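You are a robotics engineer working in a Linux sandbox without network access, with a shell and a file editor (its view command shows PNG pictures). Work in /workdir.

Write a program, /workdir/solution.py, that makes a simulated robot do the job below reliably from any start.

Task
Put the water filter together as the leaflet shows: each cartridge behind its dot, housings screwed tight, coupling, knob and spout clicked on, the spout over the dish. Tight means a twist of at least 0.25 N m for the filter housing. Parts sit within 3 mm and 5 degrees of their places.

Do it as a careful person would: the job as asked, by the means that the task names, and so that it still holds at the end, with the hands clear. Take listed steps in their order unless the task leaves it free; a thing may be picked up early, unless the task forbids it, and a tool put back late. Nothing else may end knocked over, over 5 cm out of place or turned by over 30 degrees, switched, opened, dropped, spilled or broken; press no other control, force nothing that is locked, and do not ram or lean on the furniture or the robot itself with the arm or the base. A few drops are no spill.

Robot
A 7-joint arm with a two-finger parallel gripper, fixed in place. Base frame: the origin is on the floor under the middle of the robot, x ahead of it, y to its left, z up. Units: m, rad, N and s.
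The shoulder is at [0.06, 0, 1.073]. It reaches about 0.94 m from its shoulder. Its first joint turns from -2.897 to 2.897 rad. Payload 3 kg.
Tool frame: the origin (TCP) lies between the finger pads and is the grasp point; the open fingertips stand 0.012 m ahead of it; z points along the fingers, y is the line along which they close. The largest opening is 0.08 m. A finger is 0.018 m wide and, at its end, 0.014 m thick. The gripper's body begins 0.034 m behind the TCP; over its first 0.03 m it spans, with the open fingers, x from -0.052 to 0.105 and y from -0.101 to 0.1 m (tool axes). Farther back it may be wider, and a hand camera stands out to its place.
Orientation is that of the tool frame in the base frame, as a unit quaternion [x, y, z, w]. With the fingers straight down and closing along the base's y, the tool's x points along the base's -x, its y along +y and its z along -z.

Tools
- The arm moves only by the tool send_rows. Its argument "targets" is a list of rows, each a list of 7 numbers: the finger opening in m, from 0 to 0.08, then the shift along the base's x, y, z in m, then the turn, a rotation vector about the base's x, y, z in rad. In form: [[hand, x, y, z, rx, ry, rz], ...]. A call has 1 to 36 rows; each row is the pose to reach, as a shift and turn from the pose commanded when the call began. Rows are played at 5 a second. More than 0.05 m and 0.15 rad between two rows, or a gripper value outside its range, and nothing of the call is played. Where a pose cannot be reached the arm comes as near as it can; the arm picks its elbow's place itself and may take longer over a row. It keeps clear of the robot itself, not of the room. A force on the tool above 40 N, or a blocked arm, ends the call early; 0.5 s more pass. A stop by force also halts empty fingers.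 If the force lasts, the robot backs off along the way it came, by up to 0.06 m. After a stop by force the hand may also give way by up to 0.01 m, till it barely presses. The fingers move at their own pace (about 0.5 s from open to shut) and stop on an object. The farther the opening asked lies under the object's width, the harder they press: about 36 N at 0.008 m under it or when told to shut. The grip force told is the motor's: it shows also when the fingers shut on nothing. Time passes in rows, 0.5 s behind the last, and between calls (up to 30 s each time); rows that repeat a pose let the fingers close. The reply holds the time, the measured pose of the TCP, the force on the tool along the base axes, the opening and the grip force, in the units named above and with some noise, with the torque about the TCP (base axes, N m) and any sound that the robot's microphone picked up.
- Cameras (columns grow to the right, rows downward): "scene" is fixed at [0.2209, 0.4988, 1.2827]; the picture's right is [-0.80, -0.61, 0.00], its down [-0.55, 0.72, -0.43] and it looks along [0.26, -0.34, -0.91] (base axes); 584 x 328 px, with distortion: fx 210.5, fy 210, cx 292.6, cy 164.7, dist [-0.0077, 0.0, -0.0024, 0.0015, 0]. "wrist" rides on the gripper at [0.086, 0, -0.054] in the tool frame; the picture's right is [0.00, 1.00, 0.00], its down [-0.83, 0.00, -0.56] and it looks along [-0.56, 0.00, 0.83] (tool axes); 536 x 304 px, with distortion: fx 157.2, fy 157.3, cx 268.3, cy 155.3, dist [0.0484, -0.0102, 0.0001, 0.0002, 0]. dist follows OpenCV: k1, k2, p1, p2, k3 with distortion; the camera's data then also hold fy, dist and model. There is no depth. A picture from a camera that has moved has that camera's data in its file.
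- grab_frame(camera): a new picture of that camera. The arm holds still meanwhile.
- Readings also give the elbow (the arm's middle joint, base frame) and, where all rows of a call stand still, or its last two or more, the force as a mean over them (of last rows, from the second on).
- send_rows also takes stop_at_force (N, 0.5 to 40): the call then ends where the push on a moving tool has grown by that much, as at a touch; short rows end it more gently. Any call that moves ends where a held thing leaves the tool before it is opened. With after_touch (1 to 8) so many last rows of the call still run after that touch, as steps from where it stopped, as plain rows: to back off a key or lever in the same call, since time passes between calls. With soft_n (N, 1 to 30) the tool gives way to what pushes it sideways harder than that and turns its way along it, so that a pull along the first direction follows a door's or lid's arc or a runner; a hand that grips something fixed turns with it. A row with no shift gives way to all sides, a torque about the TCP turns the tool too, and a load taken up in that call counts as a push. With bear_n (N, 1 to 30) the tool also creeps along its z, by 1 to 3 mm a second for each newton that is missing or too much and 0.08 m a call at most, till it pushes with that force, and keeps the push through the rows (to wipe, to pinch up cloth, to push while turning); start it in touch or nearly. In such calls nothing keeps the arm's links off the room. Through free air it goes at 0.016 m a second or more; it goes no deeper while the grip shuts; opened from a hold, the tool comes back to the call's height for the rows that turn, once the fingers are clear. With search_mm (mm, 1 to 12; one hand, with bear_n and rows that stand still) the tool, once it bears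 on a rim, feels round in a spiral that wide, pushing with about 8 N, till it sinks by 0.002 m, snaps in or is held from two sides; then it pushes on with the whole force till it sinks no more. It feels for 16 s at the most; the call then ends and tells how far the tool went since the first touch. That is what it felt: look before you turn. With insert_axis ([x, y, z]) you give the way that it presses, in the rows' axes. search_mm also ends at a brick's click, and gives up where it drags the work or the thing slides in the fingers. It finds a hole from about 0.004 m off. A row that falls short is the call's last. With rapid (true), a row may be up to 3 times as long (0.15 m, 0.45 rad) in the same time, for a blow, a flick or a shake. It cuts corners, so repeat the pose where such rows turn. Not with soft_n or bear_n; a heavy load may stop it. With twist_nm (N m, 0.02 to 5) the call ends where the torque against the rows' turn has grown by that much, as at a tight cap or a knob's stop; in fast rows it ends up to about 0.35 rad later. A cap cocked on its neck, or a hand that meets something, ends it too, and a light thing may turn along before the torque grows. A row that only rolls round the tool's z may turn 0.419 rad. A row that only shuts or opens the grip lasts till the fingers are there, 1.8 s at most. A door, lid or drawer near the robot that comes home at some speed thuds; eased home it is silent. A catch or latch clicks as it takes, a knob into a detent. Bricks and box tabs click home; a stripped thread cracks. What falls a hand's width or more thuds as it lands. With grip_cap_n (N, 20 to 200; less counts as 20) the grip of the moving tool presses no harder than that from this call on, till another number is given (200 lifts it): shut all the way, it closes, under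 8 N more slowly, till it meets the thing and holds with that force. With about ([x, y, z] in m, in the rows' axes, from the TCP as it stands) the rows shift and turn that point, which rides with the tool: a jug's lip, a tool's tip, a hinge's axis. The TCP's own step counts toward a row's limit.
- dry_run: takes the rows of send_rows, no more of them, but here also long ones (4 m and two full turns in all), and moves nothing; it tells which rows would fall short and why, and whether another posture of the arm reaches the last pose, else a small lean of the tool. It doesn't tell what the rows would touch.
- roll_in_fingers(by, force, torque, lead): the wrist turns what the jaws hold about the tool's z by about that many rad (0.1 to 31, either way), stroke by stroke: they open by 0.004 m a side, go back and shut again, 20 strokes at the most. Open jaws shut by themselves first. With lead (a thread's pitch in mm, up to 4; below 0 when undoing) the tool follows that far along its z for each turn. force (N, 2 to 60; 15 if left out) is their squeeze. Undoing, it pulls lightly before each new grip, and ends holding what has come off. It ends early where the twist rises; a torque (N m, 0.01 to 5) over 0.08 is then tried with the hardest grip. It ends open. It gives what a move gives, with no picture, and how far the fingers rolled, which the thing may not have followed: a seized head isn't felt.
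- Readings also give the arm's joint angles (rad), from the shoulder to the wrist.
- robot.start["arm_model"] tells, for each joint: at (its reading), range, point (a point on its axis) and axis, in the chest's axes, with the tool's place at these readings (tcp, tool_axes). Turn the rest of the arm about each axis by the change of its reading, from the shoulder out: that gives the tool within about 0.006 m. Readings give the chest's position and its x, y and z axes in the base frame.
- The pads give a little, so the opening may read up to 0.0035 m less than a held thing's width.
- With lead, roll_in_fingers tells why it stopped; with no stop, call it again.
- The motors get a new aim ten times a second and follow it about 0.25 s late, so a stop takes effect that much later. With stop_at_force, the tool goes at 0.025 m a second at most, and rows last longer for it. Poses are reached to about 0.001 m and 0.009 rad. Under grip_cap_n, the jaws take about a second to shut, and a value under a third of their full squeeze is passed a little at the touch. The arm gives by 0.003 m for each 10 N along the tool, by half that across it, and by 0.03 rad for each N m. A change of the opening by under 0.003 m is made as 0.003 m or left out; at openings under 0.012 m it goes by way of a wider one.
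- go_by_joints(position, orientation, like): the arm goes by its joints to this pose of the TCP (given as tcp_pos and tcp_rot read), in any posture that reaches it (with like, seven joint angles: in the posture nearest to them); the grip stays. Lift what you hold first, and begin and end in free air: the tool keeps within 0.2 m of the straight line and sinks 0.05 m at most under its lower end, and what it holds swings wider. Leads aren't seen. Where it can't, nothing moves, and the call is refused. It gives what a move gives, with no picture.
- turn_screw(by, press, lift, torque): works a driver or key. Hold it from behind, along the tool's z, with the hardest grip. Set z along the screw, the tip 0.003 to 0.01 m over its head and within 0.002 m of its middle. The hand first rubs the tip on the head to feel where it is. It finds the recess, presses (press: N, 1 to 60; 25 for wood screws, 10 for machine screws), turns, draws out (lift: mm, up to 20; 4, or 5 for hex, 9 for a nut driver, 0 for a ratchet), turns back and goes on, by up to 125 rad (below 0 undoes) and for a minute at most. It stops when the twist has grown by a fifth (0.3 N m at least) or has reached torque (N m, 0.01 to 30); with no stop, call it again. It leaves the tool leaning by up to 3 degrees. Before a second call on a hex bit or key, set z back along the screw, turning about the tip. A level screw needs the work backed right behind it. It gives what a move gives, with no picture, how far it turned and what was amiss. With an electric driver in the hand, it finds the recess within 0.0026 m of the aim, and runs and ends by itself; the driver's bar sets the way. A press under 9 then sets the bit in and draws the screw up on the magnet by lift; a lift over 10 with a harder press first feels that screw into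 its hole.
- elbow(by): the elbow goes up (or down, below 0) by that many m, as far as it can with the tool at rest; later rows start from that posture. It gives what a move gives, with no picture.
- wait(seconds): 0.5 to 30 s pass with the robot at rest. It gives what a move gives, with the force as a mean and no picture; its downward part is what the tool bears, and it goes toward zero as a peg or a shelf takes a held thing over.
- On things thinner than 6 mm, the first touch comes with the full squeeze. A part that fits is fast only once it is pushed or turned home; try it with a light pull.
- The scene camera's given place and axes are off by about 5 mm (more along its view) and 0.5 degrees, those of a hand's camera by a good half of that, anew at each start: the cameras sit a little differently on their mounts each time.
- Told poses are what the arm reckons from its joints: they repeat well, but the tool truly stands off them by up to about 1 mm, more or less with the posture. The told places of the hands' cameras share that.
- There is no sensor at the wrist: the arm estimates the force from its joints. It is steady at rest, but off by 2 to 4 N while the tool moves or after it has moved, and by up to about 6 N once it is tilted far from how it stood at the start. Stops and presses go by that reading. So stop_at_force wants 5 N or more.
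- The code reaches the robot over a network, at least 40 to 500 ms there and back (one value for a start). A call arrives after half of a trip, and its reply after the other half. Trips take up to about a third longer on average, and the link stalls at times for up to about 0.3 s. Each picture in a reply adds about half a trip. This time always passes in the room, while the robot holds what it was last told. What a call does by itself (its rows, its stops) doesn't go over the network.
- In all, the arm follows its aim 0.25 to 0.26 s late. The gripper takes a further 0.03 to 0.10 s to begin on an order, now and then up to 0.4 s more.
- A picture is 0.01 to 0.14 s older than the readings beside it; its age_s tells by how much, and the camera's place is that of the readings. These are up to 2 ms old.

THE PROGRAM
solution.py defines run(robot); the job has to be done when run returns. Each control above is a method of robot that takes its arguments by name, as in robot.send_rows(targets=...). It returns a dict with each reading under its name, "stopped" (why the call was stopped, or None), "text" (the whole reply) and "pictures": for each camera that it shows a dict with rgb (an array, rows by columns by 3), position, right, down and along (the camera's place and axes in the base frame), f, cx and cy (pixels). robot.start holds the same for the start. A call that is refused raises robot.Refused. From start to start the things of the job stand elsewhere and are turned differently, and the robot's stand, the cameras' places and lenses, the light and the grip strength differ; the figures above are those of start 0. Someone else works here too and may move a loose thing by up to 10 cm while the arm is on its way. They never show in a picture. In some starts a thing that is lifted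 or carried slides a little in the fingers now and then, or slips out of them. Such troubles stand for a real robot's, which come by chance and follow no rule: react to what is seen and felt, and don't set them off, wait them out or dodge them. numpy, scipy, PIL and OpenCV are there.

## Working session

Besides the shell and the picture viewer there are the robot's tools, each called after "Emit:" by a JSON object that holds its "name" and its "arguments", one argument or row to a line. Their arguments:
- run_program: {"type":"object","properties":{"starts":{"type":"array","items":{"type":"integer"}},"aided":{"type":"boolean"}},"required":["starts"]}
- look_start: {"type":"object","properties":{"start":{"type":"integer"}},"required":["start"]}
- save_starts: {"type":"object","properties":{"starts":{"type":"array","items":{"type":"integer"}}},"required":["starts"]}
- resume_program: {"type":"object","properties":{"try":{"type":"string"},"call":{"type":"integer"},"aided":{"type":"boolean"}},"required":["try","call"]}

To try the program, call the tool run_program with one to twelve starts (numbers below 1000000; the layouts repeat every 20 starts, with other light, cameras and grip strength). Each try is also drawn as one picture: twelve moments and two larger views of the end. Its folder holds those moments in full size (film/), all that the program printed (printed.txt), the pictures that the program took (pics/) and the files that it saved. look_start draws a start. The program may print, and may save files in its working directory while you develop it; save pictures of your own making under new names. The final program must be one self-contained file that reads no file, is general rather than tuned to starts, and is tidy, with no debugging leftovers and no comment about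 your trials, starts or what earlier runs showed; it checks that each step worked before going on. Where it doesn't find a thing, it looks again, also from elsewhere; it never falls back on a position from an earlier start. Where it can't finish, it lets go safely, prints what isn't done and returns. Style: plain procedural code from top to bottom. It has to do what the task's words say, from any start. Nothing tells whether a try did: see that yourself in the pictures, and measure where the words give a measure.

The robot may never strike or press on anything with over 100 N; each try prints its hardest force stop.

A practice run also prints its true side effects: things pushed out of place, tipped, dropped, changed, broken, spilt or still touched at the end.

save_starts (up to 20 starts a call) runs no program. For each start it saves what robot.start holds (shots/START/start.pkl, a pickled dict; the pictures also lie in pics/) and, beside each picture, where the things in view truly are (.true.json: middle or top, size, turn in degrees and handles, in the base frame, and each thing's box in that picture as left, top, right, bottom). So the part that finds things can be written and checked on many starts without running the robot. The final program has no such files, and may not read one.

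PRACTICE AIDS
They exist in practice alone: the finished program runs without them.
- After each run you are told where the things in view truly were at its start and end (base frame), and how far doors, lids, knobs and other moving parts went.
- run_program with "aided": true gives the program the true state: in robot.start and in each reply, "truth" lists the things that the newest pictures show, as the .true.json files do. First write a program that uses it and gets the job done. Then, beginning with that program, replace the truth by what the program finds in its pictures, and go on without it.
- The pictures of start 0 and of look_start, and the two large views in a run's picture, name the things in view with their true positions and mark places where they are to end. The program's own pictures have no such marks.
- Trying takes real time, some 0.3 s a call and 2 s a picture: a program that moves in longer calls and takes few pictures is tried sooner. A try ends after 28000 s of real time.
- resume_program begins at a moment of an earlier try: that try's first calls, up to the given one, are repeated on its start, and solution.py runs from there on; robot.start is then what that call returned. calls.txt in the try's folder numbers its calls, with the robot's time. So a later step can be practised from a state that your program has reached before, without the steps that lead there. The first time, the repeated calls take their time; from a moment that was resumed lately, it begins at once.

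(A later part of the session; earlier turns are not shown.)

```bash
cd /workdir && cat src/f_job.py | head -480
```

```text
# ---------------------------------------------------------------- taking a part

# For each kind (mm): the height of the grip over its foot, its width there, the opening for taking and for leaving it,
# how high it is held over its seat before it goes in, its top, and the push (N) that seats it.
CARTRIDGE_GRIP = (73, 36, 56, 56, 22, 102, 12)
GRIPS = {"dish": (22, 56, 76, 68, 13, 18, 12), "grille": (15, 48, 68, 60, 11, 8, 12), "knob": (19, 32, 52, 46, 21, 24, 30),
         "coupling": (19, 19, 42, 36, 23, 28, 30), "seal": (12, 4, 22, 36, 19.5, 4, 0), "cap": (17.5, 28, 44, 44, 18, 18, 20),
         "housing": (128, 36, 56, 54, 113, 133, 0), "spout": (147, 12, 40, 36, 30, 174, 30),
         "sediment": CARTRIDGE_GRIP, "carbon": CARTRIDGE_GRIP, "ceramic": CARTRIDGE_GRIP}
SEAL_WALL = 0.024
NECK_TOP = 0.017
SOCKET_TOP = 0.016
# Where a lying part can be gripped, the best first (mm): how far from its foot, and its width there.
CARTRIDGE_HANDLES = [(75, 36), (61, 36), (47, 36)]
HANDLES = {"dish": [(12, 56)], "grille": [(8, 48)], "knob": [(12, 32)], "coupling": [(12, 19)], "cap": [(9, 28)], "seal": [(2, 4)],
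           "housing": [(126, 36), (92, 53), (65, 53)], "spout": [(128, 12), (105, 12), (80, 12)],
           "sediment": CARTRIDGE_HANDLES, "carbon": CARTRIDGE_HANDLES, "ceramic": CARTRIDGE_HANDLES}
# From this cost on, the hand comes too near to something.
CRAMPED = 6
YAWS = np.arange(-12, 12) * math.pi / 12
SPARE_SPOTS = [(0.19, -0.08), (0.19, 0), (0.19, 0.08), (0.08, 0.19), (0, 0.19)]
BLOCKED = []
SET_ASIDE = set()


def grip_of(kind):
    keys = ("height", "width", "take", "leave", "hover", "top")
    return dict(zip(keys, np.array(GRIPS[kind][:6]) * MM), push=GRIPS[kind][6])


def hidden_share(things, eyes, others):
    """How much of each thing's outline the others hide from the eye that goes with it."""
    shares = []
    for thing, eye in zip(things, eyes):
        points = outline(thing, eye)[0][::4]
        shares.append(np.any([covered(points, eye, other, 1.0) for other in others] + [np.zeros(len(points))], 0).mean())
    return np.array(shares)


def standing_grips(thing):
    """The ways to grip a standing part: the tool's yaw and lean, the TCP's place from the part's foot, and a cost."""
    kind, height, bearing = thing["kind"], grip_of(thing["kind"])["height"], bearing_of(thing["pos"])
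    if kind == "spout":
        tip_lean = math.asin(thing["rot"][2, 0])
        return [(yaw_of(thing) + math.pi + spin, lean - tip_lean, height * thing["rot"][:, 2], 4 * abs(spin) + 3 * lean)
                for spin in (0, 0.12, -0.12, 0.25, -0.25) for lean in (0, 0.15, 0.3)]
    if kind == "seal":
        raised = thing["pos"][2] > floor_at(thing["pos"][None])[0] + 0.004
        sides = yaw_of(WORLD["big tray"]) + np.array([1, -1]) * math.pi / 2 if raised else YAWS
        return [(yaw, 0, SEAL_WALL * heading(side) + height * UP, 0.3 * abs(wrap(yaw - bearing)))
                for side in sides for yaw in (side + math.pi / 2, side - math.pi / 2)]
    return [(bearing + yaw, lean, (height + 0.005 * abs(lean)) * UP, 0.03 * yaw ** 2 + 4 * abs(lean))
            for yaw in YAWS for lean in (0, -0.2, 0.2, -0.4, 0.4, -0.55, -0.7)]


def ways_down(held):
    """The tool's leans at which the held part can be let go so that it comes to stand, or to lie if it was overturned.
    With each go the TCP's height over the floor and a cost."""
    kind, axis = held["kind"], held["rot"][:, 2]
    upright = 0.0 if kind == "seal" else math.atan2(-axis[0], -axis[2])
    leans = np.r_[upright, np.arange(-1.6, 1.01, 0.1)]
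    rots, tilts, balls = np.array([tool_down(0, lean) for lean in leans]), np.abs(wrap(leans - upright)), cloud_of(held)
    touch = (balls[:, 3] - rots[:, 2] @ balls[:, :3].T).max(1)
    heights = np.max([touch, depth_of(HAND_BOXES, rots) + 0.009, depth_of(finger_boxes(0.08), rots)], 0)
    if kind in TALL or kind == "seal":
        good = (tilts == 0) & (heights < touch + 0.003)
    elif kind in ("dish", "grille"):
        good = tilts < 1.25
    else:
        good = (tilts < 0.5) | ((tilt_of(held["home"]) > 2.3) & (np.abs(tilts - LYING) < 0.3))
    costs = 3 * tilts + 100 * (heights - touch) + 0.5 * leans ** 2
    good &= (leans > -1.61) & (leans < 1.01) & (heights < touch + 0.045)
    return sorted(np.c_[leans, heights, costs][good].tolist(), key=lambda way: way[2])[:3]


def fallen_grips(thing, along):
    """The ways to grip a fallen part so that it can be turned upright between the fingers' line; a seal goes by its high side."""
    kind, axis = thing["kind"], thing["rot"][:, 2]
    facing = math.atan2(axis[1], axis[0])
    if kind == "seal":
        return [(side + across, 0, thing["rot"] @ (SEAL_WALL * unit(heading(side) @ thing["rot"] * [1, 1, 0])) + 0.0115 * UP, abs(spin))
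                for spin in (0, 0.3, -0.3, 0.6, -0.6, 1, -1) for side in [facing + math.pi + spin] for across in (LYING, -LYING)]
    handle = place_in(thing, UP * (-0.002 if tilt_of(thing) > 2.3 else along))
    floor, grips = floor_at(handle[None])[0], []
    for yaw in facing + (YAWS[::2] if tilt_of(thing) > 2.9 else np.array([0, math.pi])):
        for lean in (-0.75, -0.63, -0.5, -0.3, -0.15, 0, 0.15, 0.27, 0.35, 0.42):
            rot = tool_down(yaw, lean)
            sunk = max(0.0, floor + depth_of(finger_boxes(0.08), rot[None])[0] + 0.001 - handle[2]) / math.cos(lean)
            for back in (sunk, 0.008) if sunk < 0.004 else (sunk,):
                tcp = handle - back * rot[:, 2]
                ways = ways_down(dict(make_thing(kind, (thing["pos"] - tcp) @ rot, rot.T @ thing["rot"]), home=thing))
                if ways:
                    own = hand_room(tcp[None], rot[None], cloud_of(thing), HAND_BOXES)[0]
                    blind = kind == "spout" and lean > 0
                    grips.append((yaw, lean, tcp - thing["pos"], ways[0][2] + gap_cost(own + 0.016) + (back > sunk) + 4 * blind))
    return grips


def plan_grips(thing, others, choices, opening):
    """The best of the ways to grip a part; the plan's grip is the TCP's place from the part's foot."""
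    grip = grip_of(thing["kind"])
    rots = np.array([tool_down(yaw, lean) for yaw, lean, _, _ in choices])
    grips = np.array([choice[2] for choice in choices])
    goals = thing["pos"] + grips
    rise = max(0.03, grip["top"] + 0.022 - grip["height"]) if stands(thing) else 0.05
    eyes = goals + rise * UP + rots @ CAMERA["at"]
    near = [other for other in others if other["kind"] in GRIPS and np.linalg.norm((other["pos"] - thing["pos"])[:2]) < 0.14]
    dislike = np.array([choice[3] for choice in choices]) + 3 * hidden_share([thing] * len(eyes), eyes, near)
    failed = sum(((np.linalg.norm(goals - pos, axis=1) < 0.011) & (np.abs(rots[:, :, 1] @ rot[:, 1]) > 0.9) for pos, rot in BLOCKED), 0)
    plan = plan_visit(goals, rots, dislike + 4 * failed, rise, opening, np.vstack([cloud_of(other) for other in others]))
    return dict(plan, grip=grips[plan["choice"]], foot=thing["pos"], opening=opening, tight=plan["cost"] - dislike[plan["choice"]])


def plan_take(thing, others):
    """The best way to take a part. Where room is short, other handles and a narrower opening are tried."""
    grip, plans = grip_of(thing["kind"]), []
    handles = [(0.0, grip["width"])] if stands(thing) else np.array(HANDLES[thing["kind"]]) * MM
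    for spare in (grip["take"] - grip["width"], 0.009):
        for along, width in handles:
            choices = standing_grips(thing) if stands(thing) else fallen_grips(thing, along)
            if choices and not any(plan["tight"] < CRAMPED - 1 for plan in plans):
                plans.append(dict(plan_grips(thing, others, choices, width + spare), width=width))
    if not plans:
        raise Trouble("the part can't be stood up")
    return min(plans, key=lambda plan: plan["cost"])


def drag_out(robot, name):
    """Draw or roll a part that lies too close to something into the open, with the shut fingertips on top of it."""
    thing, cloud = WORLD[name], cloud_without(name)
    balls, axis = cloud_of(thing), thing["rot"][:, 2]
    top = place_in(thing, UP * grip_of(thing["kind"])["top"] * 0.45) if tilt_of(thing) > 1 else middle_of(thing)
    top[2] = (balls[:, 2] + balls[:, 3])[np.linalg.norm((balls[:, :3] - top)[:, :2], axis=1) < 0.04].max()
    walls = cloud[(cloud[:, 2] > lowest_of(thing) + 0.003) & (cloud[:, 2] < top[2] + 0.03)]
    yaws = math.atan2(axis[1], axis[0]) + (YAWS[::6] if abs(axis[2]) < 0.5 else YAWS[::2])
    gaps = np.array([[np.linalg.norm(balls[:, None, :2] + far * heading(yaw)[:2] - walls[:, :2], axis=2).min()
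                      for far in (0.008, 0.016, 0.024)] for yaw in yaws])
    outward = 40 * max(0.0, np.linalg.norm(top[:2]) - 0.65) * (1 + np.cos(yaws - bearing_of(top)))
    costs = outward + 300 * (0.04 - np.minimum(gaps[:, 0] + gaps[:, 2], 3 * gaps[:, 1]).clip(max=0.04))
    choices = [(yaw, spin, cost) for yaw, cost in zip(yaws, costs) for spin in (LYING, -LYING)]
    plan = plan_visit(np.array([top + FINGERTIP * UP - 0.006 * heading(yaw) for yaw, _, _ in choices]),
                      np.array([tool_down(yaw + spin) for yaw, spin, _ in choices]),
                      np.array([cost for _, _, cost in choices]), 0.03, 0.0, cloud)
    debug("DRAG", name, top, round(choices[plan["choice"]][0], 2), np.round(gaps * 1e3))
    go_over(robot, plan, cloud_without())
    set_fingers(robot, 0.0)
    go_down(robot, plan)
    thing["lost"] = "unseen"
    if glide(robot, -0.036 * UP, pace=0.003, rest=2, stop_at_force=6):
        way = heading(choices[plan["choice"]][0])
        glide(robot, 0.036 * way, pace=0.002, rest=3, stop_at_force=20)
        thing["pos"] = thing["pos"] + 0.022 * way
    glide(robot, 0.006 * UP, pace=0.001)


def make_way(robot, name):
    """Make room for the hand at a part: set aside the tall neighbour that is most in the way, or else drag the part out."""
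    thing = WORLD[name]
    tall = [other for other in WORLD if other not in (name, *FITTED) and (other, name) not in SET_ASIDE
            and WORLD[other]["kind"] in TALL and stands(WORLD[other])
            and np.linalg.norm((middle_of(WORLD[other]) - middle_of(thing))[:2]) < 0.17]
    if tall and plan_take(thing, others_than(name, *tall))["tight"] < CRAMPED:
        worst = max(tall, key=lambda other: plan_take(thing, others_than(name, *set(tall) - {other}))["cost"])
        debug("SET ASIDE", worst)
        SET_ASIDE.add((worst, name))
        if worst == "spout":
            swivel_spout(robot)
        else:
            grasp(robot, worst, False)
            lift(robot)
            set_down(robot, middle_of(thing))
    elif not (stands(thing) and thing["kind"] in TALL):
        drag_out(robot, name)


def look_beside(robot, name):
    """Look at the spout across its bend, for only that shows how it leans."""
    thing = WORLD[name]
    yaw = min((yaw_of(thing) + side * 1.4 for side in (1, -1)), key=lambda yaw: abs(wrap(yaw - bearing_of(thing["pos"]))))
    view = look_from(robot, place_in(thing, np.array([-0.04, 0, 0.25])) - 0.06 * heading(yaw), yaw)
    track_part([view], name, 0.012, passing=True)
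    return view


def go_to_part(robot, name, may_clear):
    """Bring the open fingers just over the part, wherever it is by then."""
    for attempt in range(9):
        find_lost(robot, name)
        beside = [look_beside(robot, name)] if name == "spout" and stands(WORLD[name]) else []
        if "lost" in WORLD[name]:
            continue
        cloud = cloud_without(name)
        plan = plan_take(WORLD[name], others_than(name))
        if plan["tight"] > CRAMPED and may_clear and attempt < 4:
            debug("CRAMPED", plan["tight"])
            make_way(robot, name)
            continue
        go_over(robot, plan, cloud_without())
        set_fingers(robot, plan["opening"])
        view = look(robot)
        if well_shown(view, name) and not track_part([view] + beside, name, 0.006, passing=True):
            continue
        track_around(view, plan["goal"], name)
        if np.linalg.norm(WORLD[name]["pos"] - plan["foot"]) > 0.008 or np.abs(cloud_without(name) - cloud).max() > 0.012:
            continue
        go_down(robot, plan)
        if track_part([look(robot)] + beside, name, 0.008) and np.linalg.norm(WORLD[name]["pos"] - plan["foot"]) < 0.012:
            return plan
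    raise Trouble(f"the {name} doesn't stay in view")


def grasp(robot, name, may_clear=True):
    plan = go_to_part(robot, name, may_clear)
    thing = WORLD[name]
    kind, grip = thing["kind"], grip_of(thing["kind"])
    goal = place_in(thing, grip["height"] * UP) if kind == "spout" and stands(thing) else thing["pos"] + plan["grip"]
    for _ in range(2):
        move(robot, np.r_[goal[:2], HAND["pos"][2] - 0.003], plan["rot"], pace=0.008)
    if move(robot, goal, plan["rot"], pace=0.005, rest=2, stop_at_force=10) and HAND["pos"][2] > goal[2] + 0.003:
        thing["lost"] = "unseen"
        BLOCKED.append((goal, plan["rot"]))
        raise Trouble(f"the fingers met something on the way to the {name}")
    set_fingers(robot, 0.0)
    if not max(0.0022, plan["width"] - 0.004) < HAND["width"] < plan["width"] + 0.0025:
        set_fingers(robot, plan["opening"])
        thing["lost"] = "unseen"
        BLOCKED.append((goal, plan["rot"]))
        if kind in TALL and not stands(thing) and middle_of(thing)[2] > TABLE + 0.035:
            MISTAKEN.append(middle_of(thing))
        raise Trouble(f"the fingers didn't close on the {name} as they should")
    pos, rot = (thing["pos"] - HAND["pos"]) @ HAND["rot"], HAND["rot"].T @ thing["rot"]
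    axis = unit(rot[:, 2] * [1, 0, 1])
    if kind == "seal":
        pos[1] = math.copysign(SEAL_WALL, pos[1]) if stands(thing) else pos[1]
    elif kind == "spout" and stands(thing):
        pos[1], rot = 0.0, np.stack([np.cross([0, -1, 0], axis), [0, -1, 0], axis], 1)
    else:
        pos[1], rot = 0.0, turn(np.cross(rot[:, 2], axis)) @ rot
    HAND["held"] = dict(make_thing(kind, pos, rot), name=name, width=HAND["width"], home=WORLD.pop(name))
    if stands(thing):
        measure_grip(look(robot))


def draw_spout(robot):
    """Draw the spout out of its holder. Its plug binds there when it leans, so it is righted first, and a picture
    has to show that the tray stayed down."""
    held, tray = HAND["held"], WORLD["small tray"]
    plug = place_in(held, 0.008 * UP)
    pivot = HAND["pos"] + HAND["rot"] @ plug
    tray["holder"] = pivot - 0.008 * UP
    resting, plain = locate([look(robot)], tray, [])
    for lean in (0.015, 0.04, 0.0):
        axis = unit(UP - lean * tray["rot"][:, 0])
        rot = turn(np.cross((HAND["rot"] @ held["rot"])[:, 2], axis)) @ HAND["rot"]
        move(robot, pivot - rot @ plug, rot, pace=0.003, rest=2)
        glide(robot, 0.02 * axis, pace=0.004, rest=0)
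        glide(robot, 0.028 * UP, pace=0.006, rest=2)
        score = locate([look(robot)], resting, [], 0.004)[1]
        debug("tray", round(plain, 2), round(score, 2))
        if score > 0.6 * plain:
            return
        move(robot, pivot - rot @ plug, rot, pace=0.004, rest=2, stop_at_force=15)
    let_go(robot)
    raise Trouble("it binds in its holder")


def lift(robot):
    """Draw the part that was just gripped off its place."""
    if HAND["held"]["kind"] == "spout" and stands(HAND["held"]["home"]):
        draw_spout(robot)
    else:
        glide(robot, 0.012 * UP, pace=0.005, rest=0)


def take(robot, name):
    """Get the part upright into the fingers; one that has fallen over is stood up first."""
    for _ in range(5):
        if not HAND["held"]:
            grasp(robot, name)
            lift(robot)
        if stands(HAND["held"]["home"]):
            return
        set_down(robot)
    raise Trouble(f"the {name} won't stand")


def free_spots(held, shunned):
    """Places on and behind the trays where the held part has room to stand, each with the cost of taking it from there."""
    if held["kind"] == "spout":
        return [(WORLD["small tray"]["holder"], 0.0)]
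    spots = [place_in(WORLD[tray], np.array(local) * MM) for tray in LAYOUT for local in LAYOUT[tray].values() if not local[2]]
    spots += [place_in(WORLD["big tray"], np.array([x, y, 0])) for x, y in SPARE_SPOTS] + [middle_of(held["home"])]
    cloud, radius = cloud_without(), max(tube[4] for tube in SHAPES[held["kind"]]["tubes"] + SHAPES[held["kind"]].get("glass", []))
    if shunned is not None:
        spots = [spot for spot in spots if np.linalg.norm((spot - held["home"]["pos"])[:2]) > 0.03]
    free = []
    for spot, floor in zip(spots, floor_at(np.array(spots))):
        if np.linalg.norm(cloud[:, :2] - spot[:2], axis=1).min() > radius * MM + 0.012 and np.linalg.norm(spot[:2]) < 0.85:
            thing = make_thing(held["kind"], np.r_[spot[:2], floor])
            near = 0.0 if shunned is None else 200 * max(0.0, 0.18 - np.linalg.norm((spot - shunned)[:2]))
            free.append((thing["pos"], min(plan_take(thing, others_than())["cost"], 30) + 0.5 * (floor == TABLE) + near))
    if not free:
        raise Trouble("there is no room to set it down")
    return sorted(free, key=lambda match: match[1])[:8]


def way_out(held, rots):
    """How far the fingers have to go back before they rise: a spout that was stood up reaches over one of them."""
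    return -0.08 * unit(rots[..., 2] * [1, 1, 0]) * (held["kind"] == "spout" and abs(held["rot"][1, 0]) > 0.5)


def plan_set_down(held, cloud, shunned):
    choices = []
    for spot, cost in free_spots(held, shunned):
        for lean, height, more in ways_down(held):
            for rot in (tool_down(yaw, lean) for yaw in YAWS):
                choices.append(((spot - rot @ held["pos"]) * [1, 1, 0] + (spot[2] + height) * UP, rot, cost + more))
    if not choices:
        raise Trouble("it can't be set down as it is held")
    goals, rots, dislike = (np.array(column) for column in zip(*choices))
    opening = min(0.08, held["width"] + 0.02)
    if held["kind"] == "spout":
        backs, costs = goals + way_out(held, rots), np.full(len(goals), 30.0)
        q, index = postures(backs, rots)
        np.minimum.at(costs, index, posture_cost(q, cloud))
        balls = cloud_of(held)[:, :3]
        gaps = [np.linalg.norm((goal + balls[-30:] @ rot.T)[:, None] - cloud[:, :3], axis=2).min() for goal, rot in zip(goals, rots)]
        dislike += costs + hand_cost(backs, rots, cloud, opening, load_boxes(None)) + gap_cost(np.array(gaps) - 0.012)
    return plan_visit(goals, rots, dislike, 0.05, opening, cloud, held)


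def set_down(robot, shunned=None):
    """Stand the held part up in a free place, or the spout in its holder, and let go."""
    held = HAND["held"]
    kind, cloud = held["kind"], cloud_without()
    go_clear(robot)
    if kind in TALL:
        measure_held(look(robot))
    plan = plan_set_down(held, cloud, shunned)
    debug("SET DOWN", plan["goal"], round(plan["rot"][2, 2], 2))
    foot = plan["goal"] + plan["rot"] @ held["pos"]
    go_over(robot, plan, cloud)
    go_down(robot, plan)
    if kind not in TALL:
        move(robot, plan["goal"], plan["rot"], pace=0.004, rest=2, stop_at_force=10)
    for attempt in range(3 if kind in TALL else 0):
        for _ in range(2):
            measure_held(look(robot))
            rot = turn(np.cross((HAND["rot"] @ held["rot"])[:, 2], UP)) @ HAND["rot"]
            settle(robot, foot + 0.022 * UP - rot @ held["pos"], rot)
        touch_down(robot, 0.022)
        if kind == "spout" and foot_height() > foot[2] + 0.008:
            play(robot, np.zeros((30, 6)), bear_n=8, search_mm=6 + 3 * attempt, insert_axis=[0, 0, -1])
        if kind != "spout" or foot_height() < foot[2] + 0.008:
            break
        glide(robot, UP * 0.01, pace=0.003)
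    debug("letting go", np.round((HAND["pos"] + HAND["rot"] @ held["pos"] - foot) * 1e3, 1))
    let_go(robot)


def foot_height():
    return held_in_world(HAND["held"], HAND["pos"], HAND["rot"])["pos"][2]


def let_go(robot):
    """Open the fingers and draw them away; the part has to be looked for again."""
    held, HAND["held"] = HAND["held"], None
    WORLD[held["name"]] = dict(held_in_world(held, HAND["pos"], HAND["rot"]), lost="unseen")
    set_fingers(robot, HAND["width"] + 0.0045)
    set_fingers(robot, held["width"] + 0.02)
    if way_out(held, HAND["rot"]).any():
        HAND["plan"] = None
        glide(robot, way_out(held, HAND["rot"]), pace=0.006)
    go_clear(robot)


def swivel_spout(robot):
    """Turn the spout in its holder, so that it no longer reaches over the parts on its tray."""
    grasp(robot, "spout", False)
    held = HAND["held"]
    foot, facing = held_in_world(held, HAND["pos"], HAND["rot"])["pos"], yaw_of(held["home"])
    for spin, lean in ((0, 0), (-1.4, 0), (-2.8, 0), (-2.8, SPOUT_LEAN)):
        rot = turn(UP * (facing + spin)) @ turn([0, -lean, 0]) @ held["rot"].T
        move(robot, foot - rot @ held["pos"], rot, pace=0.004)
    HAND["held"], WORLD["spout"] = None, held_in_world(held, HAND["pos"], HAND["rot"])
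    set_fingers(robot, HAND["width"] + 0.0045)
    set_fingers(robot, grip_of("spout")["leave"])
    glide(robot, UP * 0.047, pace=0.008, rest=2)
    track_part([look(robot)], "spout", 0.008, passing=True)


def keep_held(view, thing):
    HAND["held"].update(pos=(thing["pos"] - view["tcp"]) @ view["tool"], rot=view["tool"].T @ thing["rot"])


def held_in_view(view):
    """The held part, to be told by its edges alone; what may hide it; and axes across the pads, between them and up the part."""
    held = HAND["held"]
    thing = held_in_world(held, view["tcp"], view["tool"])
    if held["kind"] != "seal":
        thing = dict(thing, kind="held", shape=shape_of(held))
    others = [WORLD["base"]] + [WORLD[name] for name in FITTED if held["kind"] != "housing"]
    between, up = view["tool"][:, 1], thing["rot"][:, 2]
    return thing, others, np.stack([unit(np.cross(between, up)), between, up], 1)


def measure_grip(view):
    """Measure where the fingers have the part while it still stands, so that its height is known."""
    before, others, axes = held_in_view(view)
    spin = {"spout": (0.003, 0.03, 0), "seal": (0.01, 0.01, 0)}.get(HAND["held"]["kind"], (0, 0, 0))
    thing = fit_thing([view], before, others, freedom((0.003, 0.001, 0), spin, axes), pivot=view["tcp"])
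    debug("grip", np.round((thing["pos"] - before["pos"]) @ view["tool"] * 1e3, 1), np.round(turn_of(thing["rot"] @ before["rot"].T) @ view["tool"], 3), round(likeness([view], thing, others), 2), held_truth(view, thing))
    keep_held(view, thing)


def measure_held(view):
    """See whether the held part has slid along the fingers or, failing that, swung between them.
    The camera looks along an upright spout, so the slide of that is left to the touch. Small parts show few edges,
    so a swing of theirs has to be much plainer."""
    before, others, axes = held_in_view(view)
    long = grip_of(HAND["held"]["kind"])["top"] > 0.05
    along = not (HAND["held"]["kind"] == "spout" and stands(HAND["held"]["home"]))
    slides = np.outer(np.arange(-0.012, 0.0085, 0.0005) * along, axes[:, 2])
    scores = shift_scores([view], before, others, slides) * (1 - 8 * np.linalg.norm(slides, axis=1))
    thing = fit_thing([view], dict(before, pos=before["pos"] + slides[scores.argmax()]), others,
                      freedom((0, 0.0005, 0.002 * along), (0.003 * long, 0.01 * long, 0), axes), pivot=view["tcp"])
    if HAND["held"]["kind"] == "seal":
        thing = fit_thing([view], before, others, freedom((0.0003, 0.0005, 0.002), (0.02, 0.01, 0), axes), pivot=view["tcp"])
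    score = likeness([view], thing, others)
    shifts = square(0.008, 0.001) * [1, along, 0] @ axes[:, [0, 2, 1]].T
    best = (0.0, None)
    for angle in np.arange(-0.3, 0.31, 0.025 if long else 0.075):
        swing = turn(angle * axes[:, 1])
        guess = dict(before, pos=view["tcp"] + swing @ (before["pos"] - view["tcp"]), rot=swing @ before["rot"])
        scores = shift_scores([view], guess, others, shifts)
        if scores.max() > best[0]:
            best = (scores.max(), dict(guess, pos=guess["pos"] + shifts[scores.argmax()]))
    swung = fit_thing([view], best[1], others, freedom((0.001, 0.0005, 0.002 * along), (0.005, 0.05, 0), axes), pivot=view["tcp"])
    other = likeness([view], swung, others)
    if other > max((1.5 if HAND["held"]["kind"] in ("knob", "coupling", "cap") else 1.2) * score, 0.42):
        thing = swung
    debug("held", np.round((thing["pos"] - before["pos"]) @ view["tool"] * 1e3, 1), np.round(turn_of(thing["rot"] @ before["rot"].T) @ view["tool"], 3), round(score, 2), round(other, 2), held_truth(view, thing))
    keep_held(view, thing)


# ---------------------------------------------------------------- fitting a part

def plan_put(local, cloud):
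    """The best way to bring the held part, upright, to its seat on the base."""
    held, base = HAND["held"], WORLD["base"]
    grip = grip_of(held["kind"])
    upright = base["rot"] @ held["rot"].T
    facing = wrap(math.atan2(-upright[0, 1], upright[1, 1]) - yaw_of(base))
    spins = np.zeros(1) if held["kind"] == "spout" else YAWS - facing
    rots = turn(np.outer(spins, UP)) @ upright
    goals = place_in(base, local) - rots @ held["pos"]
    stop = NECK_TOP * (held["kind"] == "seal")
    return plan_visit(goals + stop * UP, rots, 0.4 * wrap(spins + facing) ** 2 * (len(spins) > 1), grip["hover"] - stop, grip["leave"], cloud, held)


def seat_in_view(view, kind, local):
    """Where a part's foot is to end. A cap goes by its cartridge and the grille by the dish, for these have play."""
    bearers = {"cap": CARTRIDGES, "grille": ("dish",)}.get(kind, ())
    for name in bearers:
        if name in FITTED and FITTED[name][1] == local[1]:
            lean = 0.02 * (kind == "cap")
            bearer = fit_thing([view], WORLD[name], hiders(view, name), freedom((0.001, 0.001, 0), (lean, lean, 0)))
            debug("bearer", np.round((place_in(bearer, local - FITTED[name]) - place_in(WORLD["base"], local)) * 1e3, 1))
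            return place_in(bearer, local - FITTED[name])
    return place_in(WORLD["base"], local)


def line_up(robot, local, height, slack=0.0012):
    """Bring the held part upright over its seat, height above it, by what the camera shows of both."""
    seats = []
    for attempt in range(7):
        view = look(robot)
        measure_held(view)
```

```bash
cd /workdir && cat src/f_job.py | tail -n +481
```

```text
        if track_base(view, 0.004) > 0.02:
            raise Trouble("the base was moved")
        seats.append(seat_in_view(view, HAND["held"]["kind"], local))
        seat = np.mean([seat for seat in seats if np.linalg.norm(seat - seats[-1]) < 0.004], 0)
        held = HAND["held"]
        thing = held_in_world(held, view["tcp"], view["tool"])
        righting = np.cross(thing["rot"][:, 2], UP)
        if held["kind"] == "spout":
            righting = righting + UP * wrap(yaw_of(WORLD["base"]) - yaw_of(thing))
        rot = turn(righting) @ view["tool"]
        goal = seat + height * UP - rot @ held["pos"]
        miss = np.linalg.norm((seat - thing["pos"])[:2])
        debug("miss", np.round((seat - thing["pos"]) * 1e3, 1), np.round(righting, 3))
        goal, rot = goal + HAND["pos"] - view["tcp"], rot @ view["tool"].T @ HAND["rot"]
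        if miss < slack * (1 + 0.12 * attempt) and np.linalg.norm(righting) < 0.015 + 0.003 * attempt and abs(goal[2] - HAND["pos"][2]) < 2 * slack:
            for below in () if held["kind"] == "seal" else (0.0015, 0.003):
                move(robot, goal - below * UP, rot, pace=0.003)
            return
        settle(robot, goal, rot)
    raise Trouble("the part doesn't line up with its seat")


def gap_to(local):
    """How far the held part's foot is above its seat."""
    return foot_height() - place_in(WORLD["base"], local)[2]


def clicked():
    return "snap" in HAND["text"] or "click" in HAND["text"]


def touch_down(robot, depth):
    """Go down slowly till the push has grown by 10 N, at most by depth and what the arm gives. Tells of a click."""
    glide(robot, -UP * (depth + 0.006), pace=0.003, rest=2, stop_at_force=10)
    return clicked()


def push_home(robot, force):
    """From a light touch, push harder step by step, till a click or up to force, and ease off. Tells of a click."""
    start, light, aim = HAND["pos"][2], HAND["force"][2], 0.0
    heard = False
    while aim < 0.03 and not heard and HAND["force"][2] - light < force - 2 and np.linalg.norm(HAND["force"]) < 33.5:
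        step = 0.003 if HAND["force"][2] - light < force - 20 else 0.0013
        if glide(robot, -UP * step, pace=0.0013, rest=2, stop_at_force=40):
            return clicked()
        aim += step
        heard = clicked()
    glide(robot, UP * (aim - start + HAND["pos"][2]), pace=0.003, rest=2)
    return heard


def feel_slide(local):
    """The spout rests on the rim of its socket; that tells how far it reaches out of the fingers."""
    held, gripped = HAND["held"], grip_of("spout")["height"]
    axis = held["rot"][:, 2]
    reach = np.clip(gap_to(local) - SOCKET_TOP - held["pos"] @ axis, gripped - 0.001, gripped + 0.014)
    debug("felt", gap_to(local) * 1e3, reach * 1e3)
    held["pos"] = held["pos"] - (reach + held["pos"] @ axis) * axis


def insert(robot, local):
    """Lower the held part into its seat; tells of a click."""
    kind = HAND["held"]["kind"]
    grip = grip_of(kind)
    rim = {"housing": 0.0135, "spout": 0.0143, "grille": 0.0034}.get(kind, 0.0095 if grip["push"] > 15 else 0.0029)
    for attempt in range(3):
        line_up(robot, local, 0.026 if kind == "housing" else grip["hover"])
        heard = touch_down(robot, gap_to(local))
        debug("gap", gap_to(local) * 1e3)
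        if gap_to(local) > rim and attempt and kind not in CARTRIDGES + ("seal",):
            play(robot, np.zeros((30, 6)), bear_n=10, search_mm=3)
            debug("gap after search", gap_to(local) * 1e3)
        if rim < gap_to(local) < 0.015 and kind in CARTRIDGES:
            push_home(robot, 28)
            debug("gap after pushing on", gap_to(local) * 1e3)
            if gap_to(local) < 0.007:
                return False
        if gap_to(local) < rim:
            if grip["push"] > 15 and not heard:
                heard = push_home(robot, grip["push"])
                debug("gap after push", gap_to(local) * 1e3, heard)
            if heard or kind != "spout":
                return heard
        elif kind == "spout":
            feel_slide(local)
        glide(robot, UP * max(0.005, min(0.026, grip["hover"]) - gap_to(local)), pace=0.004, rest=2)
    raise Trouble("the part doesn't go into its seat")


def leave(robot, local):
    """Open the fingers and draw them up past the part."""
    held, HAND["held"] = HAND["held"], None
    grip = grip_of(held["kind"])
    WORLD[held["name"]] = make_thing(held["kind"], place_in(WORLD["base"], local), WORLD["base"]["rot"])
    if held["kind"] == "seal":
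        set_fingers(robot, HAND["width"] + 0.0033)
        set_fingers(robot, HAND["width"] + 0.004)
    else:
        set_fingers(robot, HAND["width"] + 0.0045)
        glide(robot, UP * (0.002 if grip["top"] > 0.05 else 0.008), pace=0.002)
    set_fingers(robot, grip["leave"])
    glide(robot, UP * max(0.02, grip["top"] + 0.02 - grip["height"]), pace=0.006, rest=2)


def seat_of(name, local):
    return make_thing(WORLD[name]["kind"], place_in(WORLD["base"], local), WORLD["base"]["rot"])


def seal_on_neck(view, seat, others):
    """The pose, level or cocked, in which a seal on its neck explains the most of the red in the view."""
    def red_shown(thing):
        spots = place_in(thing, circle(0.0249, 48) + 0.002 * UP)
        return (sample(view["tints"]["red"], project(view, spots[unhidden(view, spots, others)])) - 0.6).sum()

    guesses = [dict(seat, pos=seat["pos"] + 0.012 * tilt ** 2 * heading(way) + height * UP, rot=turn(tilt * heading(way + math.pi / 2)))
               for tilt in (0, 0.14, 0.28, 0.41) for way in (YAWS[::2] if tilt else [0])
               for height in np.arange(0.025 * tilt, 0.022 - 0.022 * tilt, 0.0015)]
    moves = freedom((0.001, 0.001, 0.002), (0.02, 0.02, 0))
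    fits = [fit_thing([view], guess, others, moves) for guess in sorted(guesses, key=red_shown)[-6:] + [seat]]
    return max(fits, key=lambda thing: red_shown(thing) * likeness([view], thing, others))


def find_on_seat(robot, name, local):
    """How far off its seat a picture shows the part, and how tilted; a part that isn't there at all is lost."""
    view = look(robot)
    track_base(view, 0.004, name)
    others, seat = hiders(view, name), seat_of(name, local)
    if seat["kind"] == "seal":
        thing = seal_on_neck(view, seat, others)
    elif seat["kind"] == "cap":
        thing, _ = locate([view], seat, others, 0.012)
    elif seat["kind"] == "grille":
        seat["pos"] = seat_in_view(view, "grille", local)
        thing, _ = locate([view], seat, others, 0.008)
    else:
        lifts = np.outer(np.arange(-0.002, 0.022, 0.0005), UP)
        thing = dict(seat, pos=seat["pos"] + lifts[shift_scores([view], seat, others, lifts).argmax()])
        thing = fit_thing([view], thing, others, freedom((0.0003, 0.0003, 0.005)))
    score = likeness([view], thing, others)
    debug("over seat", name, np.round((thing["pos"] - seat["pos"]) * 1e3, 1), round(math.degrees(math.acos(min(1, thing["rot"][2, 2])))), round(score, 2))
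    if not seen(thing, 1.45 * score):
        WORLD[name]["lost"] = "unseen"
        raise Trouble(f"the {name} isn't on its seat")
    WORLD[name] = thing
    return thing["pos"] - seat["pos"], math.acos(min(1.0, thing["rot"][2, 2]))


def hover_over(robot, name, goal, yaw, opening):
    """Bring the fingers 0.03 m over the goal, turned as near to yaw, or its opposite, as there is room for."""
    cloud = cloud_without(name, "base")
    now = hand_yaw()
    rots = np.array([tool_down(yaw + spin) for spin in YAWS])
    plan = plan_visit(np.tile(goal, (len(rots), 1)), rots, 2 * np.abs(np.sin(YAWS)) + 0.2 * np.abs(wrap(yaw + YAWS - now)), 0.03, opening, cloud)
    if abs(wrap(yaw + YAWS[plan["choice"]] - now)) > 0.05 or np.linalg.norm(plan["hover"] - HAND["pos"]) > 0.05:
        go_over(robot, plan, cloud_without())
        go_down(robot, plan)
    set_fingers(robot, opening)
    settle(robot, plan["hover"], plan["rot"])
    return plan


def press(robot, name, local, spin=0.0):
    """Push a part home with the fingertips; gives how high it then stands over its seat."""
    kind = WORLD[name]["kind"]
    opening = {"seal": 0.034, "dish": 0.04}.get(kind, 0.0)
    goal = place_in(WORLD["base"], local + (grip_of(kind)["top"] + FINGERTIP) * UP)
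    tipped = WORLD[name]["rot"][:2, 2]
    yaw = hand_yaw() + spin
    plan = hover_over(robot, name, goal, math.atan2(tipped[0], -tipped[1]) if np.linalg.norm(tipped) > 0.07 else yaw, opening)
    if kind == "seal":
        touch_down(robot, 0.02)
        debug("rim", (HAND["pos"][2] - goal[2]) * 1e3 + 4)
        glide(robot, -UP * 0.002, pace=0.001, rest=2)
        set_fingers(robot, 0.048)
    if not touch_down(robot, HAND["pos"][2] - goal[2]) and kind != "housing":
        push_home(robot, 32 if kind in ("seal", "knob", "coupling") or HAND["pos"][2] > goal[2] + 0.0015 else 10)
    gap = HAND["pos"][2] - goal[2]
    debug("pressed", name, gap * 1e3)
    move(robot, plan["hover"], pace=0.008, rest=2)
    set_fingers(robot, 0.06)
    return gap


def straighten(robot, name, local, lean):
    """Push a cap, and the leaning cartridge under it, upright between the fingers."""
    grip = grip_of("cap")
    goal = place_in(WORLD["base"], local + grip["height"] * UP)
    plan = hover_over(robot, name, goal, math.atan2(lean[1], lean[0]) + math.pi / 2, 0.06)
    move(robot, goal, plan["rot"], pace=0.004, rest=2, stop_at_force=10)
    set_fingers(robot, grip["width"] + 0.0008)
    set_fingers(robot, 0.06)
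    move(robot, plan["hover"], pace=0.008, rest=2)


def rub_in(robot, name, local):
    """See from the side whether the grille lies in the dish. If it rests on the rim, rub it in with the shut fingertips."""
    goal = place_in(WORLD["base"], local + (grip_of("grille")["top"] + FINGERTIP) * UP)
    yaw = hand_yaw() + math.pi / 2
    for _ in range(3):
        hover_over(robot, name, goal + 0.01 * UP, yaw, 0.05)
        off, _ = find_on_seat(robot, name, local)
        if np.linalg.norm(off @ HAND["rot"] * [0.5, 1, 0]) < 0.0018:
            return
        set_fingers(robot, 0.0)
        move(robot, goal + off / 2 + 0.005 * UP, pace=0.005, rest=2)
        play(robot, np.zeros((10, 6)), bear_n=6)
        glide(robot, -unit(off) * (np.linalg.norm(off) + 0.001), pace=0.0005, rest=3, bear_n=6)
        glide(robot, 0.02 * UP, pace=0.004)
    raise Trouble(f"the {name} doesn't lie in the dish")


def check_seat(robot, name, local, heard):
    """See that the part sits in its place, and help it there where it doesn't."""
    kind = WORLD[name]["kind"]
    if kind == "spout":
        return
    if kind == "grille":
        rub_in(robot, name, local)
        return
    if kind == "housing":
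        if press(robot, name, local) > 0.002:
            raise Trouble(f"the {name} isn't down on its seal")
        return
    for attempt in range(5):
        off, tilt = find_on_seat(robot, name, local)
        if np.linalg.norm(off) < 0.0018 and tilt < 0.06 and (heard or attempt or kind not in ("knob", "coupling", "seal")):
            return
        if kind == "cap" and attempt:
            straighten(robot, name, local, off)
        elif press(robot, name, local, (attempt > 0) * math.pi / 2) < 0.001 and attempt > 1:
            return
    raise Trouble(f"the {name} doesn't sit in its place")


def grip_crown(robot, name, local):
    """Bring the open fingers, upright, round the crown of a housing that stands on its neck."""
    goal = place_in(WORLD["base"], local + (grip_of("housing")["height"] + 0.005) * UP)
    hover_over(robot, name, goal, bearing_of(goal), grip_of("housing")["leave"])
    move(robot, goal, pace=0.005, rest=2, stop_at_force=10)


def screw_on(robot, name, local):
    """Turn the housing between the fingers down its thread till it is tight, and feel that it is."""
    for call in range(4):
        if call:
            track_base(look(robot), 0.004, name)
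            nominal = place_in(WORLD["base"], local + grip_of("housing")["height"] * UP)
            move(robot, np.r_[nominal[:2], min(HAND["pos"][2], nominal[2] + 0.006)], pace=0.003, rest=2)
        note(robot.roll_in_fingers(by=20, force=25, torque=0.42, lead=3), may_stop=True)
        HAND["opening"] = HAND["width"]
        debug("screwed", (HAND["pos"] - place_in(WORLD["base"], local + grip_of("housing")["height"] * UP)) * 1e3)
        if "rose" in HAND["text"]:
            set_fingers(robot, 0.0)
            rest = HAND["torque"][2]  # dev
            tight = play(robot, np.outer(np.linspace(0.01, 0.25, 25), [0, 0, 0, 0, 0, -1]), twist_nm=0.33)
            debug("twist", HAND["torque"][2] - rest, tight)
            set_fingers(robot, grip_of("housing")["leave"])
            if tight:
                glide(robot, UP * 0.03, pace=0.006, rest=2)
                return
    raise Trouble("the housing doesn't get tight")


def screw_on_again(robot, name, local):
    """Undo a housing that stands on its neck till it is free of its thread, and screw it on anew."""
    grip_crown(robot, name, local)
    note(robot.roll_in_fingers(by=-18, force=40, lead=-3), may_stop=True)
    set_fingers(robot, grip_of("housing")["leave"])
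    glide(robot, UP * 0.03, pace=0.006, rest=2)
    track_base(look(robot), 0.004, name)
    grip_crown(robot, name, local)
    screw_on(robot, name, local)


def put(robot, local):
    """Put the held part in at this place on the base; tells of a click."""
    name, kind = HAND["held"]["name"], HAND["held"]["kind"]
    for _ in range(4):
        cloud = cloud_without()
        plan = plan_put(local, cloud)
        go_over(robot, plan, cloud)
        view = look(robot)
        measure_held(view)
        moved = track_base(view, 0.008)
        track_around(view, plan["goal"])
        if moved < 0.01 and np.abs(cloud_without() - cloud).max() < 0.012:
            break
    height = grip_of(kind)["hover"] + 0.004 * (kind == "seal")
    go_down(robot, dict(plan, hover=place_in(WORLD["base"], local) + height * UP - plan["rot"] @ HAND["held"]["pos"]))
    if kind == "housing":
        line_up(robot, local, grip_of(kind)["hover"])
        if glide(robot, -UP * (gap_to(local) - 0.026), pace=0.006, rest=2, stop_at_force=10):
            raise Trouble("the housing doesn't pass over its cartridge")
    heard = line_up(robot, local, grip_of(kind)["hover"], 0.0006) if kind == "seal" else insert(robot, local)
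    if kind == "housing" and HAND["rot"][2, 2] < -0.998:
        HAND["held"], WORLD[name] = None, make_thing(kind, place_in(WORLD["base"], local))
    else:
        leave(robot, local)
        if kind == "housing":
            grip_crown(robot, name, local)
    if kind == "housing":
        screw_on(robot, name, local)
    return heard


def on_seat(name, local):
    """Whether a loose part is in or on its seat, so that it only has to be pushed or screwed home."""
    if name not in WORLD or name == "spout":
        return False
    off = WORLD[name]["pos"] - place_in(WORLD["base"], local)
    return np.linalg.norm(off[:2]) < 0.007 and abs(off[2]) < 0.024 and tilt_of(WORLD[name]) < (0.45 if "seal" in name else 0.1)


def fit_part(robot, name, local):
    """Fit a part at this place on the base and see that it sits there; after trouble, go on from how things then are.
    A part that stays out of reach may be a mistaken match, so it is looked for elsewhere."""
    nudged, troubles = False, []
    for attempt in range(8):
        debug("=====", name)
        try:
            if HAND["held"] and (attempt == 3 or HAND["held"]["name"] != name):
                set_down(robot)
            if not HAND["held"]:
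                if name not in WORLD:
                    return
                find_lost(robot, name)
            heard = False
            if "housing" in name and on_seat(name, local):
                screw_on_again(robot, name, local)
            elif on_seat(name, local) and not nudged:
                nudged = True
            else:
                nudged = False
                take(robot, name)
                heard = put(robot, local)
            check_seat(robot, name, local, heard)
            FITTED[name] = local
            set_base(WORLD["base"])
            return
        except (Trouble, ValueError, robot.Refused) as trouble:
            print(f"{name}: {trouble}")
            debug("TROUBLE", trouble)
            troubles.append(str(trouble))
        if troubles[-2:] == [OUT_OF_REACH] * 2 and name in WORLD:
            MISTAKEN.append(middle_of(WORLD[name]))
            WORLD[name]["lost"], troubles = "fallen", []


def get_to_know(robot):
    """Find all the things and read the dots; gives the steps in the leaflet's order, each a part and its place on the base."""
    WORLD.clear()
    far_views = survey(robot)
    necks = read_dots(study_base(robot, far_views))
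    study_tray(robot, "big tray", far_views)
    study_tray(robot, "small tray", far_views)
    steps = [("dish", SEAT), ("knob", STEM), ("coupling", NIPPLE), ("grille", SEAT + 0.014 * UP)]
    steps += [(f"seal {i + 1}", neck) for i, neck in enumerate(NECKS)]
    steps += [(name, NECKS[necks[name]]) for name in CARTRIDGES]
    steps += [(f"cap {i + 1}", neck + 0.092 * UP) for i, neck in enumerate(NECKS)]
    steps += [(f"housing {i + 1}", neck + 0.0035 * UP) for i, neck in enumerate(NECKS[::-1])]
    return steps + [("spout", SOCKET)]


def make_room(robot):
    """Where the spout is in the way of the hand, turn it aside."""
    if max(plan_take(WORLD[name], others_than(name, "dish", "grille"))["cost"] for name in ("dish", "cap 1", "cap 2")) > 3:
        debug("===== swivel")
        swivel_spout(robot)


def put_down(robot):
    """Bring what is still in the fingers down where it is, till it touches, and let go."""
    if HAND["held"]:
        touch_down(robot, lowest_of(held_in_world(HAND["held"], HAND["pos"], HAND["rot"])) - TABLE)
        let_go(robot)


def try_to(action, robot, tries):
    for _ in range(tries):
        try:
            return action(robot)
        except (Trouble, ValueError, robot.Refused) as trouble:
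            print(f"Trouble: {trouble}")
            debug("TROUBLE", trouble)


def run(robot):
    robot = Spy(robot)
    learn_arm(robot.start)
    learn_camera(robot.start)
    note(robot.start)
    HAND["opening"] = 0.08
    steps = try_to(get_to_know, robot, 3)
    if not steps:
        print("Nothing is done: the things weren't found.")
        return
    steps = dev_steps(steps, robot)
    try_to(make_room, robot, 1)
    for i, (name, local) in enumerate(steps):
        if all(other in FITTED for other, place in steps[:i] if np.allclose(place[:2], local[:2])):
            fit_part(robot, name, local)
    if HAND["held"]:
        try_to(set_down, robot, 1)
    try_to(put_down, robot, 2)
    try_to(go_clear, robot, 2)
    missing = [name for name, _ in steps if name not in FITTED]
    print("Not done: " + ", ".join(missing) if missing else "The water filter is put together.")
```

```bash
cd /workdir && python final.py && python -m py_compile solution.py && cp solution.py solution_044.py && rm -rf src_044 && cp -r src src_044 && diff solution_041.py solution.py; grep -n "open(\|import " solution.py
```

```text
2229 lines; longest 148
261a262
> GRILLE_HOLES = np.vstack([np.zeros((1, 3)), circle(9.3, 6), circle(18, 12)])
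718a720
> OUT_OF_REACH = "the hand can't get there"
734c736,739
<         WORLD[held["name"]] = dict(thing, pos=np.r_[thing["pos"][:2], TABLE], lost="fallen")
---
>         if np.linalg.norm(thing["pos"] - held["home"]["pos"]) < 0.02:
>             WORLD[held["name"]] = dict(held["home"], lost="unseen")
>         else:
>             WORLD[held["name"]] = dict(thing, pos=np.r_[thing["pos"][:2], TABLE], lost="fallen")
926c931
<         raise Trouble("the hand can't get there")
---
>         raise Trouble(OUT_OF_REACH)
1260a1266,1285
> def search_holes(views, spot, reach):
>     """The grille's rim may be faint, but its holes show. Gives the grille where the views match their pattern, if they do."""
>     lights = [np.log(view["level"]) for view in views]
>     details = [(cv2.GaussianBlur(light, (0, 0), 1.5) - light).clip(-0.08, 0.08) for light in lights]
>     gaps = [np.linalg.norm(square(0.0195, 0.0015)[:, None] - GRILLE_HOLES * MM @ turn(UP * yaw), axis=2).min(1) for yaw in YAWS[:8] / 2]
>     patterns = [unit(dots - dots.mean()).reshape(27, 27) for dots in np.exp(-(np.array(gaps) / 0.003) ** 2)]
>     best, found = 0.5, []
>     for height in np.arange(0.008, 0.05, 0.004):
>         points = square(reach + 0.02, 0.0015) + np.r_[spot[:2], TABLE + height]
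>         pixels = [project(view, points) for view in views]
>         plane = sum(sample(detail, at) * in_picture(view, at) for view, detail, at in zip(views, details, pixels))
>         plane = plane.reshape(math.isqrt(len(points)), -1)
>         scores = np.max([cv2.filter2D(plane, -1, pattern, borderType=cv2.BORDER_CONSTANT) for pattern in patterns], 0)
>         scores /= 27 * np.sqrt(cv2.blur(plane ** 2, (27, 27)) + 0.01 ** 2)
>         if scores.max() > best:
>             best = scores.max()
>             found = [(make_thing("grille", points[scores.argmax()] - 0.008 * UP), best)]
>     return found
> 
> 
1262,1263c1287,1292
<     """Long parts seldom come to lie on the base. Overturned, a dish shows a part of its edges, and a cap more of them."""
<     if thing["kind"] in TALL and tilt_of(thing) > 1 and floor_at(middle_of(thing)[None])[0] > TABLE + 0.02:
---
>     """No part lies inside the base, and long ones seldom on it. Overturned, a dish shows a part of its edges, and a cap more."""
>     middle = middle_of(thing)
>     floor = floor_at(middle[None])[0]
>     if floor > TABLE + 0.02 and middle[2] < floor - 0.001 and thing["kind"] != "seal":
>         return 0.4
>     if thing["kind"] in TALL and tilt_of(thing) > 1 and floor > TABLE + 0.02:
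1293a1323,1327
>     if thing["kind"] == "grille":
>         holes = search_holes(views, middle, 0.01)
>         if holes and np.linalg.norm((middle_of(holes[0][0]) - middle_of(thing))[:2]) > 0.004:
>             thing, score = holes[0]
>         score *= 1.3 if holes else 0.7
1312a1347,1348
>         matches = search_holes(views, spot, 0.25) if last["kind"] == "grille" else []
>         matches += search_poses(views, last, [other for other in others_than() if "lost" not in other], spot, 0.2, 0.006)
1314c1350
<         for guess, score in search_poses(views, last, [other for other in others_than() if "lost" not in other], spot, 0.2, 0.006):
---
>         for guess, score in matches:
1340c1376
< GRIPS = {"dish": (22, 56, 76, 68, 13, 18, 12), "grille": (16.5, 48, 68, 60, 11, 8, 12), "knob": (19, 32, 52, 46, 21, 24, 30),
---
> GRIPS = {"dish": (22, 56, 76, 68, 13, 18, 12), "grille": (15, 48, 68, 60, 11, 8, 12), "knob": (19, 32, 52, 46, 21, 24, 30),
1866c1902
<     rim = {"housing": 0.0135, "spout": 0.0143}.get(kind, 0.0095 if grip["push"] > 15 else 0.0029)
---
>     rim = {"housing": 0.0135, "spout": 0.0143, "grille": 0.0034}.get(kind, 0.0095 if grip["push"] > 15 else 0.0029)
2106,2108c2142,2145
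<     """Fit a part at this place on the base and see that it sits there; after trouble, go on from how things then are."""
<     nudged = False
<     for attempt in range(6):
---
>     """Fit a part at this place on the base and see that it sits there; after trouble, go on from how things then are.
>     A part that stays out of reach may be a mistaken match, so it is looked for elsewhere."""
>     nudged, troubles = False, []
>     for attempt in range(8):
2130a2168,2171
>             troubles.append(str(trouble))
>         if troubles[-2:] == [OUT_OF_REACH] * 2 and name in WORLD:
>             MISTAKEN.append(middle_of(WORLD[name]))
>             WORLD[name]["lost"], troubles = "fallen", []
1:import math
3:import cv2
4:import numpy as np
5:from scipy.spatial.transform import Rotation
```

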